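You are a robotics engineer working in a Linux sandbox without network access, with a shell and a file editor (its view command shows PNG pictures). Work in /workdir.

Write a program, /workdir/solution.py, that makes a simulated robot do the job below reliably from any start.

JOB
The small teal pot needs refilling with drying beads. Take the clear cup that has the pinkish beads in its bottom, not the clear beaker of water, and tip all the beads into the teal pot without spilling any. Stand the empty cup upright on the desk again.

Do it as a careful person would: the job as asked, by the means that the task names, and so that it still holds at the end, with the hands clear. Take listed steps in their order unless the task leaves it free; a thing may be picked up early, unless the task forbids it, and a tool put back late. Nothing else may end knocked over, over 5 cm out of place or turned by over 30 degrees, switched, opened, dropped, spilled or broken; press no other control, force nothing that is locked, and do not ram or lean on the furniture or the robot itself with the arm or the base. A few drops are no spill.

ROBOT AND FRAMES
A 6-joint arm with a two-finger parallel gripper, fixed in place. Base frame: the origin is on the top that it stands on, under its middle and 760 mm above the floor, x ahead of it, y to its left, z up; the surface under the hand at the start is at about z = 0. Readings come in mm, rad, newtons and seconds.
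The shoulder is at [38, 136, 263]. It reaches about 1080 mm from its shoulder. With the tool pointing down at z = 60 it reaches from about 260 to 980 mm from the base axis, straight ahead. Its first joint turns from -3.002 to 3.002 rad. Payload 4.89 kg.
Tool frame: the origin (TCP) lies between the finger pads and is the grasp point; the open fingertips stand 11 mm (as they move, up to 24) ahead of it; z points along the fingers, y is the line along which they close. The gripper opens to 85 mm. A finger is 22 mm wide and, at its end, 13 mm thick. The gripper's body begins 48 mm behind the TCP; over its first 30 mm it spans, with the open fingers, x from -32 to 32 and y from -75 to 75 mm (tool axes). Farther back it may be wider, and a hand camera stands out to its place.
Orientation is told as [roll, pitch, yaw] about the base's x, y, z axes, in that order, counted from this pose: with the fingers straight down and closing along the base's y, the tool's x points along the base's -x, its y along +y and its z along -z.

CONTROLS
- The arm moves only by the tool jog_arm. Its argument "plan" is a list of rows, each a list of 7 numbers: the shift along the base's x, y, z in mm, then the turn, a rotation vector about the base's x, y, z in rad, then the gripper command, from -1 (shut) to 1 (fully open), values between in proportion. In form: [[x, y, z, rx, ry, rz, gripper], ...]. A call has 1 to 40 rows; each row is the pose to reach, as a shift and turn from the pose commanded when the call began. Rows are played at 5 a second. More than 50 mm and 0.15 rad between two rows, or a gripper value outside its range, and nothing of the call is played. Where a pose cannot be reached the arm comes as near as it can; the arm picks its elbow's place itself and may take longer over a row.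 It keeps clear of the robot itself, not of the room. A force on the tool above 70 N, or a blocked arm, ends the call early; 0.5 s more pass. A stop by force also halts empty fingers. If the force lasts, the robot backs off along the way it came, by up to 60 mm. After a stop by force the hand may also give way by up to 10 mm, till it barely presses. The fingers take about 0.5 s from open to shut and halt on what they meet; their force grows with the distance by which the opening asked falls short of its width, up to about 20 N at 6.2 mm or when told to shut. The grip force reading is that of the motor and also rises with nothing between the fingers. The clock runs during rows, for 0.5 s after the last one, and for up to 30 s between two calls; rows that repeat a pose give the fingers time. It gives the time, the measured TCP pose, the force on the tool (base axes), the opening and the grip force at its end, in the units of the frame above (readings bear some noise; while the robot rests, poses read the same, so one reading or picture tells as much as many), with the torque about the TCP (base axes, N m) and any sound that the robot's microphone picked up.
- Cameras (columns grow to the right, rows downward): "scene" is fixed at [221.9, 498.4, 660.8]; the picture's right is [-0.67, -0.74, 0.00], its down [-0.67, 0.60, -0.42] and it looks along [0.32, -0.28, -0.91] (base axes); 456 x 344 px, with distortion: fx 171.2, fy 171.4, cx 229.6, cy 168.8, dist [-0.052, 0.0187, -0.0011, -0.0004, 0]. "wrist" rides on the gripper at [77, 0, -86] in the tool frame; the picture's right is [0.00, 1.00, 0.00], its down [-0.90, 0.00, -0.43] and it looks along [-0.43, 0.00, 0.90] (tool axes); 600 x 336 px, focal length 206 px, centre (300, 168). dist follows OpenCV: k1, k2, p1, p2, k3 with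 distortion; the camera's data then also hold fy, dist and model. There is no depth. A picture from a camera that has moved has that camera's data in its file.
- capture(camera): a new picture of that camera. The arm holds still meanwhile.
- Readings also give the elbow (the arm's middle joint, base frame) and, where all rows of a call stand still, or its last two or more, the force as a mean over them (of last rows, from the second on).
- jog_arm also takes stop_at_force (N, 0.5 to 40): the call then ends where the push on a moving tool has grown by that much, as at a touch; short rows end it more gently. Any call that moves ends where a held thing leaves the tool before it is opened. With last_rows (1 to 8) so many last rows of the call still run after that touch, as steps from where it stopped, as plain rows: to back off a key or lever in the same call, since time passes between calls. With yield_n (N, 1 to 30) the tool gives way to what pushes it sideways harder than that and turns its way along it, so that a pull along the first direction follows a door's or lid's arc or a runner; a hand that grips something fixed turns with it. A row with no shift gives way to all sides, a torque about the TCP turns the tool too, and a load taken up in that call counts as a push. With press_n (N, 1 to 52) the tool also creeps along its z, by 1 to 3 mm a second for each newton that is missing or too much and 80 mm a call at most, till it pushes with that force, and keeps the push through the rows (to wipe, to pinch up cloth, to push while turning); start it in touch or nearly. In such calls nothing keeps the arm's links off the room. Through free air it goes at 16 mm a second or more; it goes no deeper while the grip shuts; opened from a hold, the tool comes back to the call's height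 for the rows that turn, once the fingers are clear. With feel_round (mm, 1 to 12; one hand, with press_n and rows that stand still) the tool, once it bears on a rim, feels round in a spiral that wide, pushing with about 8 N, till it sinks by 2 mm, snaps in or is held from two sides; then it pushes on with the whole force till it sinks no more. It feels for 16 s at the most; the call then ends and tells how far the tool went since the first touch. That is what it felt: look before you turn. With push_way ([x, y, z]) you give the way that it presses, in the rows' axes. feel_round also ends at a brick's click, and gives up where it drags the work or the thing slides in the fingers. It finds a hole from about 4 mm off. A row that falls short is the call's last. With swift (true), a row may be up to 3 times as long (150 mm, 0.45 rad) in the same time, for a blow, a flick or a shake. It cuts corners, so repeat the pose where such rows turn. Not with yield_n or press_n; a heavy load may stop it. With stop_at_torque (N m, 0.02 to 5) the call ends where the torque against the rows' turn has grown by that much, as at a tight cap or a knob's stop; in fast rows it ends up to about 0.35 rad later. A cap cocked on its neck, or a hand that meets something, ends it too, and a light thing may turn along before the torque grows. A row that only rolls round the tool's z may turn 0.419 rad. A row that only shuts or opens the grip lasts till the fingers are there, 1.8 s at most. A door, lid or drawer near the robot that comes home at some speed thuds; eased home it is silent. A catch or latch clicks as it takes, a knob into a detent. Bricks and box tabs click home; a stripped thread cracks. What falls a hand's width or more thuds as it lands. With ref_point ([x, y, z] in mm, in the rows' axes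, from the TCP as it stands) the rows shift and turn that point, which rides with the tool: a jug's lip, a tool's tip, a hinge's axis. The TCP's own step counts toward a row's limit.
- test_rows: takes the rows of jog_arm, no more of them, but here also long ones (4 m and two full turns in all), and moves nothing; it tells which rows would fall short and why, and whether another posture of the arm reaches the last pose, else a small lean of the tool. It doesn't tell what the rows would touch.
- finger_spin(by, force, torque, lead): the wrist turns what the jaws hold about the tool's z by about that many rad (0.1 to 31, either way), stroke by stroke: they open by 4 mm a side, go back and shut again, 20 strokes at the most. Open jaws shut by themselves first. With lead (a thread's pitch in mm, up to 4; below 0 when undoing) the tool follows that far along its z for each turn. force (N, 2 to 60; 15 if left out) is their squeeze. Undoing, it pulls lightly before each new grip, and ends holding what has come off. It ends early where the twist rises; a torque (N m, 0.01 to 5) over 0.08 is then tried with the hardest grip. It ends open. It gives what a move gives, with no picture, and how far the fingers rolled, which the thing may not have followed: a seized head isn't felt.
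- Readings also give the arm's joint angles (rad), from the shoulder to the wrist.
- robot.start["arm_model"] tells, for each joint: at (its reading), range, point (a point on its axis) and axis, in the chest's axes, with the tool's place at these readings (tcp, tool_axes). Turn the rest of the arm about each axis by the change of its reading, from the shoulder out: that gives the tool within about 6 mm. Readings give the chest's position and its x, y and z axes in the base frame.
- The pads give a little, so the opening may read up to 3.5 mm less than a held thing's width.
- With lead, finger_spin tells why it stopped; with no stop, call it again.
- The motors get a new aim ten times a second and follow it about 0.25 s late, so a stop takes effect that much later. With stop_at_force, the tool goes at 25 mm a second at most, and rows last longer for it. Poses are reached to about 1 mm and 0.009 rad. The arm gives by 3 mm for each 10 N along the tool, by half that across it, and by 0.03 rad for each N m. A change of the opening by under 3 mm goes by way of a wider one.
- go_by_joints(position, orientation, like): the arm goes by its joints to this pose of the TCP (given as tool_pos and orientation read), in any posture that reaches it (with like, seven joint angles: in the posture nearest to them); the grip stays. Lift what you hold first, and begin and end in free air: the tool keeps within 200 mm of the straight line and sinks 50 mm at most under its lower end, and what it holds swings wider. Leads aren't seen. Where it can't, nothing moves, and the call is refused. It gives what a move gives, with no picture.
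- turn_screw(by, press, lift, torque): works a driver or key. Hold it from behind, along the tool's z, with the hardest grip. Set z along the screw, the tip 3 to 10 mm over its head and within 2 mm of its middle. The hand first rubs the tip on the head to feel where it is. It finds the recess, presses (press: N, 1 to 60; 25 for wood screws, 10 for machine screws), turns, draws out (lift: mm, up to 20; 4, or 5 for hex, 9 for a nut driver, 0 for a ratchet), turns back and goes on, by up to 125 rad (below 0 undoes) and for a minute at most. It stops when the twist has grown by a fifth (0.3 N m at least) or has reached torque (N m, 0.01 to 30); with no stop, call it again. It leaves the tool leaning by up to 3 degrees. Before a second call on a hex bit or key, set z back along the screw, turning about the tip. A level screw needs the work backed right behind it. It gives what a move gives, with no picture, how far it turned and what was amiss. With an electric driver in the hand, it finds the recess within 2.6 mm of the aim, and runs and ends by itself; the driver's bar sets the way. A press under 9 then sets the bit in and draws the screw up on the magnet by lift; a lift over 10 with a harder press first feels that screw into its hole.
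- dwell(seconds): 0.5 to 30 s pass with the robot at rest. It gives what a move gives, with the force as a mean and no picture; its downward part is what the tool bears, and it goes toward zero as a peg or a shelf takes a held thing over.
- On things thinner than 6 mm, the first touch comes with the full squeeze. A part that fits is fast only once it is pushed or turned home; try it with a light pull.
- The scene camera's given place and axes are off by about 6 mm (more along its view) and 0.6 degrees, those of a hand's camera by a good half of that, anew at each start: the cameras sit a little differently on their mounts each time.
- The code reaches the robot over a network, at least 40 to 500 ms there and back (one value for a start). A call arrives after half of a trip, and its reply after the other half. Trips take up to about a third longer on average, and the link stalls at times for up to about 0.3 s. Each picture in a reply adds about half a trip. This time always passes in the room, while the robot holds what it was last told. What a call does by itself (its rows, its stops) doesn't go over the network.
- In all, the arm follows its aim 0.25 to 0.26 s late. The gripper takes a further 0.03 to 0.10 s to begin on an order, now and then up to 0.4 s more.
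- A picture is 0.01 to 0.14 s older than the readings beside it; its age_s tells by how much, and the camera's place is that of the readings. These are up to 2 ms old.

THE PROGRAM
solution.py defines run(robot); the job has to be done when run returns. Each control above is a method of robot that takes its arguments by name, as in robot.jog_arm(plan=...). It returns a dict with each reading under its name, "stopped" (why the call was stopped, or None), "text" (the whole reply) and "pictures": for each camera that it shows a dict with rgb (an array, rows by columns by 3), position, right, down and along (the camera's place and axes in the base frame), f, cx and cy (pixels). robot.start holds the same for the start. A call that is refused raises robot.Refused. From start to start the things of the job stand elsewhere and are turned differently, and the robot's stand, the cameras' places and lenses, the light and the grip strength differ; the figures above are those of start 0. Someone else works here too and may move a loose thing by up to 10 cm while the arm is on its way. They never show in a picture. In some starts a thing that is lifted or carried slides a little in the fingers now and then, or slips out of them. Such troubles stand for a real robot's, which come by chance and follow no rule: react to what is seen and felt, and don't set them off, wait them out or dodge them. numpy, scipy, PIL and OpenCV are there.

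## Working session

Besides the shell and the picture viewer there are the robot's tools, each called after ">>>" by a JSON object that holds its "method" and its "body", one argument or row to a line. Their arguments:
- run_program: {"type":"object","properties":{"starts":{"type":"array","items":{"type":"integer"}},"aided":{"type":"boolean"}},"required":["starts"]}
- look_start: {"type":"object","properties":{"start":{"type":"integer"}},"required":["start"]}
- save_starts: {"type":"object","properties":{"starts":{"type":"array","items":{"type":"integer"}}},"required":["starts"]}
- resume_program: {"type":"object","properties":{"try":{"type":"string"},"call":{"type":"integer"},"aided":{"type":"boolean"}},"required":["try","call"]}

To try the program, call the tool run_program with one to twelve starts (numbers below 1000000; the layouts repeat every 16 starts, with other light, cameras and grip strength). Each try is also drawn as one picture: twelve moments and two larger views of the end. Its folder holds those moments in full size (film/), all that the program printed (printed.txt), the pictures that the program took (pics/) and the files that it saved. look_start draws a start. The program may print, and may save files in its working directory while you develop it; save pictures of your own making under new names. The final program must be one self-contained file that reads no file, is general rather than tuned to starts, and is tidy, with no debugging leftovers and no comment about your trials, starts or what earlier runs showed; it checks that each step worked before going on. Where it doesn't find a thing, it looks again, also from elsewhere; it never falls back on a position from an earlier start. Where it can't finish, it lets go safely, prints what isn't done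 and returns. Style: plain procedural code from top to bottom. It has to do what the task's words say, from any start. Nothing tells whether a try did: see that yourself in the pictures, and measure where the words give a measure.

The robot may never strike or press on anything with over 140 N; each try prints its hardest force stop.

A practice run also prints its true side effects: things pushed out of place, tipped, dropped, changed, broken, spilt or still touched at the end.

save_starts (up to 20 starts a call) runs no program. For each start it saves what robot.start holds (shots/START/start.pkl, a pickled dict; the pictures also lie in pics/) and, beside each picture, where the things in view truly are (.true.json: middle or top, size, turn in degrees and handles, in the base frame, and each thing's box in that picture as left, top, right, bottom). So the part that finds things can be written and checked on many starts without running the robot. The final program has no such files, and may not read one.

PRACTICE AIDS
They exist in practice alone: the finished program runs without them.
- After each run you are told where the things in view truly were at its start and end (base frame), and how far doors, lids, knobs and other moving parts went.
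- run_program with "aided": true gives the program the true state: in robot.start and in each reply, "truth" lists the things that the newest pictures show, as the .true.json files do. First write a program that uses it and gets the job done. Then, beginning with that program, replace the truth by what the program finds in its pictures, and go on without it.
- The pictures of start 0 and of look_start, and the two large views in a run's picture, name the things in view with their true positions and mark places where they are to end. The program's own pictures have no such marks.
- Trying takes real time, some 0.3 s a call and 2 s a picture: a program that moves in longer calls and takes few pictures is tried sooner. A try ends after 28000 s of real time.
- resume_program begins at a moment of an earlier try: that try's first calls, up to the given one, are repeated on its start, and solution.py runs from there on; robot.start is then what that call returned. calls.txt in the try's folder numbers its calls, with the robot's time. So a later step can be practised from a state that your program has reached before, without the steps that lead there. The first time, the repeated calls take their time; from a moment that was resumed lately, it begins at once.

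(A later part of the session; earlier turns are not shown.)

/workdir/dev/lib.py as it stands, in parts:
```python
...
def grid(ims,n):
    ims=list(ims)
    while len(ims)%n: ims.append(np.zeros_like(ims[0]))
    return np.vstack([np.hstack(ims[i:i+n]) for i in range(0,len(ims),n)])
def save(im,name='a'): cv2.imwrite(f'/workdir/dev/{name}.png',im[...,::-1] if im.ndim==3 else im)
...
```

```bash
cd /workdir; sed -n '1000,1429p' solution.py
```

```text
        count = max(1, too_far[0]) if len(too_far) else len(shifts)
        rows = np.column_stack([shifts, turns, np.full(len(shifts), job.grip)])[:count]
        job.reading = job.robot.jog_arm(plan=rows.tolist(), **options)
        done += count
        job.aim = places[done - 1], axes[done - 1]
        place, facing_now = tool_pose(job.reading)
        astray = np.linalg.norm(place - job.aim[0]) > 10 or angle_between(facing_now, job.aim[1]) > 0.06
        problem = job.reading["stopped"] or ("the arm fell short of its aim" if astray else None)
        if problem is not None:
            job.aim = place, facing_now
            job.reading = job.robot.dwell(seconds=0.8)
        if job.hold is not None and job.reading["grip_width"] < GRIP_WIDTH - 16:
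            raise Slipped
        if problem is not None:
            return problem
    return None


def glide(job, places, axes, speed, spin, rest=1, **options):
    """Move along closely spaced poses, starting and ending gently; speed and spin are the most for one row."""
    places, axes = np.vstack([job.aim[0], places]), np.concatenate([job.aim[1][None], axes])
    turns = Rotation.from_matrix(axes[1:] @ np.swapaxes(axes[:-1], 1, 2)).as_rotvec()
    steps = np.maximum(np.linalg.norm(np.diff(places, axis=0), axis=1) / speed, np.linalg.norm(turns, axis=1) / spin)
    along = np.r_[0, np.cumsum(steps + 1e-6)]
    count = int(along[-1]) + 3
    pace = np.minimum(1, np.minimum(np.arange(1, count + 1), np.arange(count, 0, -1)) / 3)
    at = np.r_[np.cumsum(pace) / pace.sum(), np.ones(rest)] * along[-1]
    index = np.clip(np.searchsorted(along, at) - 1, 0, len(steps) - 1)
    share = ((at - along[index]) / np.diff(along)[index])[:, None]
    return play(job, places[index] + share * (places[index + 1] - places[index]),
                Rotation.from_rotvec(share * turns[index]).as_matrix() @ axes[index], **options)


def glide_to(job, place, axes, speed=15.0, **options):
    return glide(job, place[None], axes[None], speed, 0.06, **options)


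def expect(problem):
    """Give up if a move in free air did not end where it should."""
    if problem is not None:
        raise GiveUp(f"a move could not be made ({problem})")


def travel(job, goal, room=None):
    """Go to the goal's joint angles by a clear route; tell what stopped the arm, or None."""
    if swing(joints_of(job.reading), goal) < 0.06:
        return None
    path = find_route(room or job.room, joints_of(job.reading), goal, tool_balls(job.hold), job.hold)
    if path is None:
        return NO_ROUTE
    places, axes, _ = chain(path[1:])
    return glide(job, places, axes, *((32.0, 0.11) if job.hold is None else (22.0, 0.09)))


def rise(job):
    """Lift the hand straight up as far as there is room, by 60 mm at most."""
    places = job.aim[0] + np.c_[10:70:10] * UP
    clear = clearance(changed(job.room, cup=None), joints_for(places, job.aim[1]), tool_balls(job.hold)) > 0
    if clear[0]:
        glide_to(job, places[np.logical_and.accumulate(clear)][-1], job.aim[1])


def set_grip(job, grip):
    """Open or shut the fingers where the hand is."""
    job.grip = grip
    job.reading = job.robot.jog_arm(plan=[[0.0] * 6 + [grip]] * 4)


# ---------------------------------------------------------------- looking round

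RING_RADIUS, RING_HEIGHT, RING_STEP = 395.0, 315.0, 0.4
WORK_REACH = 400.0          # the desk is mapped this far round the cup and the pot


def look(job):
    """Take a picture with the wrist camera."""
    picture = job.robot.capture(camera="wrist")["pictures"]["wrist"]
    job.views.append(make_view(picture, job.reading, job.mount, job.hold))
    return job.views[-1]


def look_round(job):
    """Swing the hand round close to the robot, over the tallest things, till the wall and a vessel have been seen."""
    azimuths = azimuth_of(job.aim[0]) + np.arange(-48, 49) * RING_STEP / 8
    radii = RING_RADIUS + np.arange(0, 300, 12.0)
    places = np.r_[SHOULDER[:2], RING_HEIGHT] + radii[:, None, None] * level(azimuths)
    clear = clearance(job.room, joints_for(places, FINGERS_DOWN), hand_balls(85.0)) > 12
    ring = places[clear.argmax(0), np.arange(len(azimuths))]
    stops = [k for k in range(0, len(azimuths), 8) if clear[:3, k].any() and abs(azimuths[k]) < 2.0]
    here, middle = 48, azimuths[48]
    if clear[:, here].any():
        expect(glide_to(job, ring[here], FINGERS_DOWN, speed=30.0))
    while stops:
        stop = min(stops, key=lambda k: abs(azimuths[k] - middle) + 0.5 * abs(azimuths[k] - azimuths[here]))
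        stops.remove(stop)
        if stop != here:
            arc = ring[here:stop + 1] if stop > here else ring[stop:here + 1][::-1]
            expect(glide(job, arc, np.array([FINGERS_DOWN] * len(arc)), 30.0, 0.1))
            here = stop
        look(job)
        found = [place for place in (search(job.views, name) for name in VESSELS) if place is not None]
        middle = np.mean([azimuth_of(place) for place in found]) - 0.2 if found else azimuths[48] + 0.8
        if found and all(abs(azimuths[k] - middle) > 1.5 * RING_STEP for k in stops):
            wall = find_wall(job.views)
            if wall is not None and all(place @ wall[0][:2] < wall[1] for place in found):
                return wall, found[0]
    raise GiveUp("I saw no desk with the cup or the pot on it")


def spots_round(job, places, reach, heights):
    """Points over the desk round these places, and weights that fall off at about that reach."""
    steps = np.arange(-1.5 * reach, 1.5 * reach + np.ptp(places, axis=0).max(), 45.0)
    points = grid(*(low + steps for low in np.min(places, 0)), heights)
    weights = np.exp(-(np.linalg.norm(points[:, None, :2] - places, axis=-1).min(1) / reach) ** 4)
    keep = (weights > 0.02) & (points @ job.room.wall[0] < job.room.wall[1])
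    return points[keep], weights[keep]


def choose_viewpoints(job, targets, weights, count, earlier, steep=0.35, heights=(390, 570)):
    """Clear postures that show the weighted targets from many sides, adding to the earlier views.

    Only lines of sight that fall by more than steep for each unit of their length count.
    """
    view, chance = job.views[-1], np.random.default_rng(len(job.views))
    eye_in_tool, frame_in_tool = (view.eye - view.tool[0]) @ view.tool[1], view.frame @ view.tool[1]
    eyes = targets[chance.choice(len(targets), 6000, p=weights / weights.sum())]
    eyes = eyes + chance.normal(0, 25 if steep > 0.95 else 70, (6000, 3))
    eyes[:, 2] = chance.uniform(*heights, 6000)
    headings, share = chance.uniform(-np.pi, np.pi, 6000), chance.random(6000)
    if job.hold is None:
        axes = facing(headings, 0.7 + 0.83 * share)
    else:
        axes = turn(level(headings + np.pi / 2), 0.6 * share) @ turn(UP, headings) @ job.hold[1].T
    joints = joints_for(eyes - axes @ eye_in_tool, axes)
    easy = (strain(joints) == 0) & (joints[:, 1] > -0.5) & (np.abs(joints[:, 4] - np.pi / 2) < 1.0)
    usable = np.flatnonzero(easy & (clearance(job.room, joints, tool_balls(job.hold)) > 19))[:900]
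    cameras = [changed(view, eye=eyes[i], frame=frame_in_tool @ axes[i].T) for i in usable]
    sights = unit(targets - eyes[usable, None])
    shown = np.array([sample(view.past_hand, project(camera, targets)) for camera in cameras])
    shown = shown.reshape(sights.shape[:2]) * (-sights[..., 2] > steep)
    nearness = 1 - 0.012 * swing(joints[usable], joints_of(job.reading))
    worth = shown * weights * (-sights[..., 2] - 0.3) * nearness[:, None]
    novelty, times = np.ones_like(worth), np.zeros(len(targets))

    def count_in(eye, seen):
        apart = np.linalg.norm(sights - unit(targets - eye), axis=-1)
        np.minimum(novelty, np.where(seen > 0.5, apart / 0.35, 1), out=novelty)
        np.add(times, seen, out=times)

    for old in earlier:
        count_in(old.eye, sample(old.free, project(old, targets)) * (unit(old.eye - targets)[:, 2] > steep))
    chosen = []
    while len(chosen) < min(count, len(usable)):
        best = int(np.argmax((worth * novelty) @ 0.72 ** times))
        count_in(eyes[usable[best]], shown[best])
        chosen.append(joints[usable[best]])
    return chosen


def visit(job, goals):
    """Take a picture in each of these postures that can be reached, the nearest first; give the views."""
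    views = []
    while goals:
        problem = travel(job, goals.pop(int(np.argmin(swing(np.array(goals), joints_of(job.reading))))))
        if problem != NO_ROUTE:
            expect(problem)
            views.append(look(job))
    return views


def seek(job, name, near, views):
    """Find a vessel in these views, or else by looking down on the desk ever farther round a place."""
    views = list(views)
    for reach in np.arange(130.0, 500.0, 30.0):
        place = search(views, name)
        if place is not None:
            return place
        spots = spots_round(job, [near[:2]], reach, [0.0])
        views += visit(job, choose_viewpoints(job, *spots, 1, views, steep=0.9 if name == "cup" else 0.6))
    raise GiveUp(f"I could not find the {name}")


def in_place(room, name, view, needs):
    """Whether the view agrees with a vessel's noted place. One that shows less of its rim than needs does."""
    noted = getattr(room, name)
    if shown_share(view, name, noted) < needs:
        return True
    place, score = locate(view, name, noted, 8.0)
    return score > 0.42 and np.linalg.norm(place - noted) < 5


def confirm(job, name, view, needs=0.0):
    """Tell whether a vessel still stands in its noted place; if it does not show there, find it anew."""
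    noted = getattr(job.room, name)
    if not in_place(job.room, name, view, needs):
        note_vessel(job.room, name, seek(job, name, noted, [view]))
    return np.linalg.norm(getattr(job.room, name) - noted) < 5


def survey(job):
    """Find the wall, the cup and the pot, correct the camera's mount, and map what stands round them."""
    room = job.room
    room.wall, near = look_round(job)
    places = {name: seek(job, name, near, job.views) for name in VESSELS}
    both = np.array(list(places.values()))
    visit(job, choose_viewpoints(job, *spots_round(job, both, 290.0, [0.0, 110.0, 270.0]), 14, job.views))
    job.mount, places = calibrate(job.views, places)
    room.wall = find_wall(job.views) or room.wall
    room.corner = np.r_[both.min(0) - WORK_REACH, 0.0]
    room.heights = height_map(job.views, room.corner, ((np.ptp(both, axis=0) + 2 * WORK_REACH) / CELL).astype(int))
    for name, place in places.items():
        note_vessel(room, name, place)


# ---------------------------------------------------------------- the steps of the job

MOVED_BY = 100.0        # how far someone else may have moved a thing


def hover_over_cup(job):
    """Bring the open hand above the cup, following it if it has been moved; give the grasp."""
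    for _ in range(6):
        grasp = plan_grasp(job.room)
        if grasp is None:
            raise GiveUp("there is no room to take the cup and pour from it")
        shifts = np.array([up * UP - back * level(grasp.heading) - away * job.room.wall[0]
                           for away in (0, 30, 60) for up in (110, 70) for back in (50, 0)])
        high = roomy_near(job.room, None, *chain(grasp.above)[:2], shifts, grasp.above)
        for goal in [grasp.above] if high is None else [high, grasp.above]:
            problem = travel(job, goal)
            if problem == NO_ROUTE and goal is high:
                continue
            expect(problem)
            view = look(job)
            if not confirm(job, "pot", view, 0.8) & confirm(job, "cup", view):
                break
        else:
            expect(travel(job, grasp.above))
            return grasp
    raise GiveUp("the cup does not stay in its place")


def check_hold(job, view, slack=3.5):
    """Tell whether the cup still sits in the fingers as it did; if it has slid, note how it sits now."""
    hold, score = find_hold(view, job.hold)
    shift = np.linalg.norm(rim_of(hold) - rim_of(job.hold))
    if score > 0.55 and (shift > slack or angle_between(hold[1], job.hold[1]) > slack / 22):
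        job.hold = hold
        return False
    return True


def back_out(job, places):
    """Open the fingers and take the hand away through these places."""
    job.hold = None
    set_grip(job, OPEN)
    expect(glide(job, places, np.array([job.aim[1]] * len(places)), 10.0, 0.06))


def take(job, places, axes, hold):
    """Move the open hand through these places, grip the cup and lift it; if that fails, go back and tell so."""
    if glide(job, places, np.array([axes] * len(places)), 5.0, 0.03, stop_at_force=10.0) is not None:
        back_out(job, places[:1])
        return False
    set_grip(job, SHUT)
    if abs(job.reading["grip_width"] - GRIP_WIDTH) > 5:
        back_out(job, places[::-1])
        return False
    job.hold, job.room.cup = hold, None
    expect(glide_to(job, places[-1] + LIFT * UP, axes, speed=12.0))
    check_hold(job, look(job))
    return True


def pick_up(job):
    """Take the standing cup and lift it."""
    for _ in range(3):
        grasp = hover_over_cup(job)
        job.stand = job.room.cup
        if take(job, *approach(job.stand, grasp.hold, grasp.heading), grasp.hold):
            return
    raise GiveUp("I could not get hold of the cup")


def pick_up_fallen(job):
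    """Find the cup on its side, take it and lift it."""
    for reach in (130.0, 170.0, 210.0):
        spots = spots_round(job, [job.room.cup], reach, [LYING_HEIGHT])
        views = visit(job, choose_viewpoints(job, *spots, 4, [], 0.7, (250, 250 + reach)))
        fallen = search_fallen(job.room, views) if len(views) > 1 else None
        way = None if fallen is None else plan_righting(job.room, fallen, joints_of(job.reading))
        if way is not None:
            expect(travel(job, way.above, changed(job.room, cup=None)))
            still_there = fallen_score(with_blueness(look(job)), fallen[None])[0] > 0.3
            if still_there and take(job, way.places, way.axes, way.hold):
                return
    raise GiveUp("the cup does not stand upright and I cannot take it up")


def hover_by_pot(job, pour):
    """Carry the cup towards the pot, high enough to clear it even if it has been moved; tell whether it went."""
    wary = changed(job.room, pot_doubt=MOVED_BY)
    shifts = np.array([up * UP - away * job.room.wall[0] for away in (20, 60, 130) for up in (20, 55)])
    hover = roomy_near(wary, job.hold, *pour_pose(job.room.pot, job.hold, *pour.way, TILT_HOVER), shifts, pour.ready)
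    problem = NO_ROUTE if hover is None else travel(job, hover, wary)
    if problem != NO_ROUTE:
        expect(problem)
    return problem is None


def nothing_moved(job, needs):
    """Look whether the cup sits in the fingers and the pot stands as noted; note them anew if not."""
    view = look(job)
    return check_hold(job, view) & confirm(job, "pot", view, needs)


def tip(job, pour, start, end, spin, rest=1):
    """Tip the cup about its lip from one tilt to another."""
    expect(glide(job, *pour_pose(job.room.pot, pour.hold, *pour.way, np.linspace(start, end, 30)), 12.0, spin, rest))


def pour_out(job):
    """Carry the cup to the pot and let the beads run out slowly, unless there is no way to pour as the cup is held.

    The plan is made anew whenever the cup has slid or the pot has been moved before the beads run.
    """
    for _ in range(10):
        pour = plan_pour(job.room, job.hold, joints_of(job.reading))
        if pour is None:
            return
        far = np.linalg.norm(chain(pour.ready)[0] - job.aim[0]) > 90
        if far and hover_by_pot(job, pour) and not nothing_moved(job, 0.5):
            continue
        expect(travel(job, pour.ready))
        if not nothing_moved(job, 0.0):
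            continue
        expect(travel(job, pour.ready))
        tip(job, pour, TILT_READY, TILT_LAST_LOOK, 0.05)
        view = look(job)
        if check_hold(job, view, slack=5.0) and in_place(job.room, "pot", view, 0.5):
            tip(job, pour, TILT_LAST_LOOK, TILT_FLOW, 0.04, rest=0)
            tip(job, pour, TILT_FLOW, TILT_FULL, 0.014, rest=8)
            tip(job, pour, TILT_FULL, TILT_READY, 0.07)
            return
        tip(job, pour, TILT_LAST_LOOK, TILT_READY, 0.05)
        note_vessel(job.room, "pot", seek(job, "pot", job.room.pot, [look(job)]))
    raise GiveUp("the cup or the pot does not stay in its place")


def put_down(job):
    """Stand the cup upright on the desk and take the hand away."""
    for _ in range(6):
        way = plan_release(job.room, job.hold, joints_of(job.reading), job.stand)
        if way is None:
            raise GiveUp("there is no room to stand the cup")
        expect(travel(job, way.lifted))
        if check_hold(job, look(job)):
            break
    else:
        raise GiveUp("the cup does not stay still in the fingers")
    places, axes = approach(way.cup, way.hold, way.heading)
    expect(glide_to(job, places[-1] + 18 * UP, axes, speed=12.0))
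    if glide_to(job, places[-1] - 14 * UP, axes, speed=2.0, stop_at_force=3.0) is None:
        raise GiveUp("the cup did not meet the desk")
    job.room.cup = way.cup
    back_out(job, places[::-1] - places[-1] + job.aim[0])


def beads_in(job, name):
    """Look straight down into a vessel; give the share of its bottom that beads cover, or None if it is not seen."""
    for top in (300, 380, 340, 460):
        spots = np.vstack([np.r_[getattr(job.room, name), height] + 30 * AROUND[::5] for height in (0, CUP_HEIGHT)])
        for view in visit(job, choose_viewpoints(job, spots, np.ones(len(spots)), 1, [], 0.96, (top - 70, top))):
            place, score = search_near(job.room, view, name)
            if score > 0.42:
                setattr(job.room, name, place)
                share, shown = bead_share(view, name, place)
                if shown > 0.9 and score > 0.7:
                    return share
    return None


def recover(job):
    """After the cup has left the fingers: open the hand and rise, taking the cup to be somewhere below."""
    job.hold, job.room.cup = None, job.aim[0][:2]
    set_grip(job, OPEN)
    rise(job)


def let_go(job):
    """Stand a held cup on the desk if that can be done, and lift the hand clear."""
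    try:
        if job.hold is not None:
            put_down(job)
        rise(job)
    except (GiveUp, Slipped, job.robot.Refused) as reason:
        print(f"The cup could not be put back: {reason}.")


def run(robot):
    job = SimpleNamespace(robot=robot, reading=robot.start, aim=tool_pose(robot.start), grip=OPEN, hold=None,
                          mount=np.zeros(6))
    job.room = SimpleNamespace(field=None, wall=None, cup=None, pot=None, pot_doubt=0.0)
    job.views = [make_view(robot.start["pictures"]["wrist"], robot.start, job.mount)]
    try:
        survey(job)
        job.stand, left = job.room.cup, 1.0
        for _ in range(6):
            try:
                if left is None:
                    pick_up_fallen(job)
                else:
                    pick_up(job)
                    pour_out(job)
                put_down(job)
            except Slipped:
                recover(job)
            left = beads_in(job, "cup")
            if left is not None and left < 0.008:
                break
        else:
            raise GiveUp("the cup does not stand empty on the desk")
        if (beads_in(job, "pot") or 0) < 0.2:
            raise GiveUp("I do not see the beads in the pot")
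        if count_spilt(job.room, job.views[-1]) > 0:
            raise GiveUp("the cup stands empty, but I see spilt beads beside the pot")
        print("The beads are in the pot and the empty cup stands upright.")
    except (GiveUp, robot.Refused) as reason:
        let_go(job)
        print(f"Not done: {reason}.")
```

```bash
cd /workdir; for d in runs/025* runs/026*; do n=$(wc -l < $d/calls.txt); echo "$d dwells=$(grep -c dwell $d/calls.txt) at=$(grep dwell $d/calls.txt | cut -d' ' -f1 | tr '\n' ' ') of $n  tail: $(tail -n 8 $d/calls.txt | awk '{printf "%s ", substr($4,1,1)}') end $(tail -n 1 $d/calls.txt | cut -d' ' -f2)s"; done
cd dev; python - <<'E'
from lib import *
ims=[]
for d in sorted(glob.glob('/workdir/runs/02[56]*'),key=lambda d:int(d.split('start')[1])):
    f=sorted(glob.glob(d+'/film/*.png'))[-1]
    im=cv2.imread(f)[...,::-1]
    im=cv2.resize(im,(300,int(300*im.shape[0]/im.shape[1])),interpolation=cv2.INTER_AREA).copy()
    cv2.putText(im,d.split('start')[1],(4,16),0,.55,(255,0,0),2);ims.append(im)
save(grid(ims,6))
E
```

```text
runs/025_start112 dwells=1 at=60  of 66  tail: j d j j j c j c  end 178.2s
runs/025_start113 dwells=1 at=56  of 62  tail: j d j j j c j c  end 200.8s
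runs/025_start114 dwells=1 at=57  of 63  tail: j d j j j c j c  end 183.6s
runs/025_start115 dwells=1 at=59  of 65  tail: j d j j j c j c  end 188.0s
runs/025_start116 dwells=1 at=62  of 68  tail: j d j j j c j c  end 191.3s
runs/025_start117 dwells=1 at=61  of 67  tail: j d j j j c j c  end 186.5s
runs/025_start118 dwells=1 at=59  of 65  tail: j d j j j c j c  end 184.3s
runs/025_start119 dwells=1 at=60  of 66  tail: j d j j j c j c  end 211.6s
runs/025_start120 dwells=1 at=64  of 70  tail: j d j j j c j c  end 190.8s
runs/025_start121 dwells=1 at=65  of 71  tail: j d j j j c j c  end 221.3s
runs/025_start122 dwells=1 at=63  of 70  tail: d j j j c j j c  end 223.9s
runs/025_start123 dwells=1 at=60  of 66  tail: j d j j j c j c  end 184.0s
runs/026_start124 dwells=1 at=58  of 64  tail: j d j j j c j c  end 145.7s
runs/026_start125 dwells=1 at=67  of 73  tail: j d j j j c j c  end 211.2s
runs/026_start126 dwells=1 at=62  of 69  tail: d j j j j c j c  end 209.0s
runs/026_start127 dwells=1 at=59  of 65  tail: j d j j j c j c  end 152.8s
runs/026_start138 dwells=1 at=64  of 71  tail: d j j j c j j c  end 227.9s
runs/026_start139 dwells=1 at=60  of 66  tail: j d j j j c j c  end 226.9s
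runs/026_start141 dwells=1 at=67  of 73  tail: j d j j j c j c  end 197.1s
runs/026_start142 dwells=1 at=60  of 66  tail: j d j j j c j c  end 204.9s
runs/026_start154 dwells=1 at=62  of 69  tail: d j j j c j j c  end 203.5s
runs/026_start157 dwells=1 at=61  of 67  tail: j d j j j c j c  end 185.2s
```

View /workdir/dev/a.png

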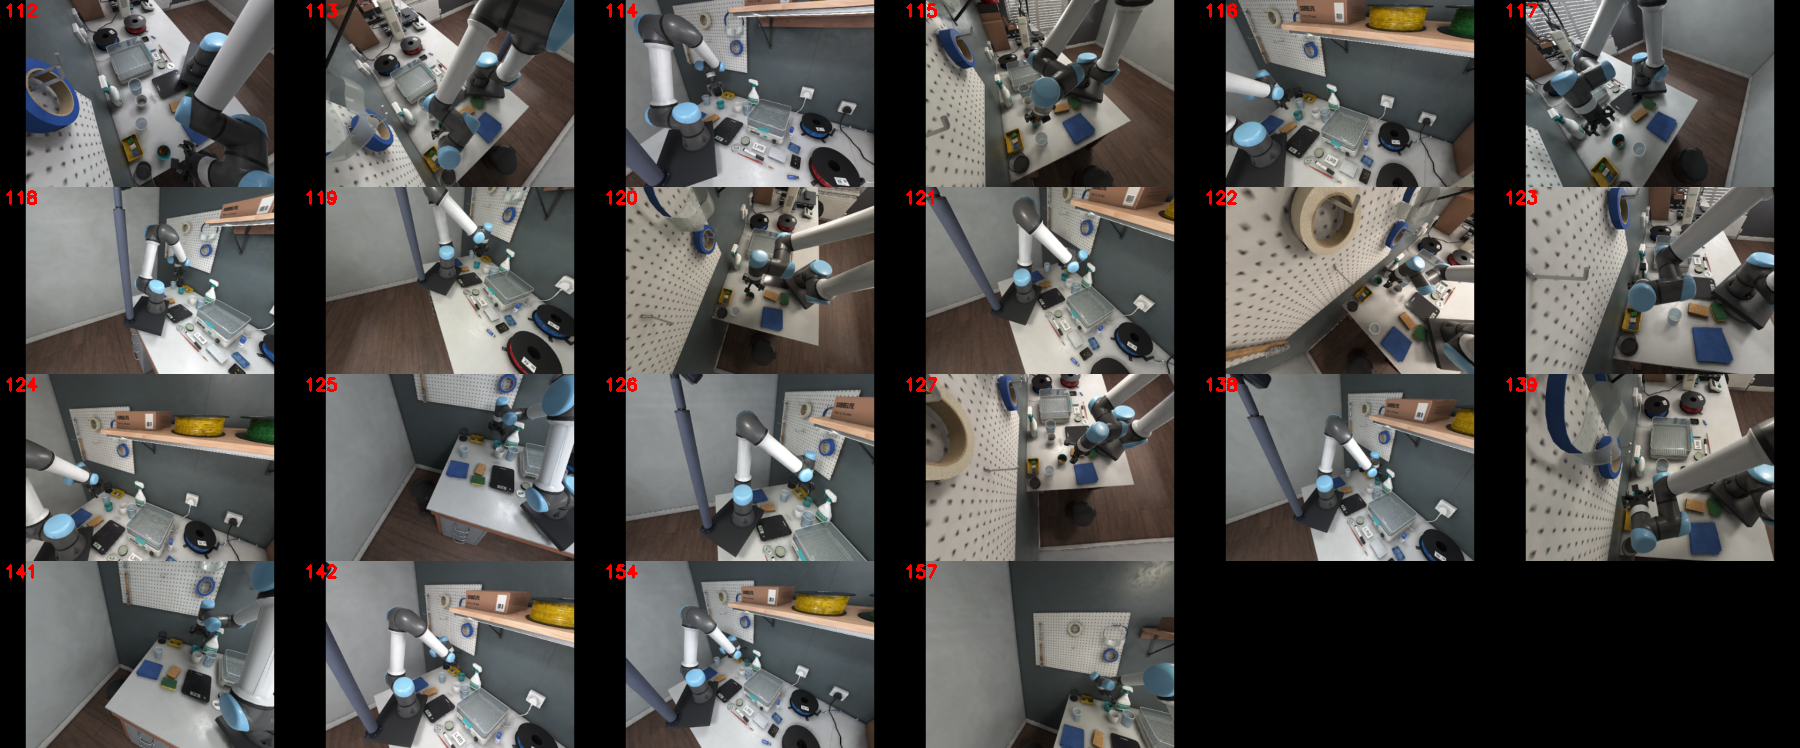

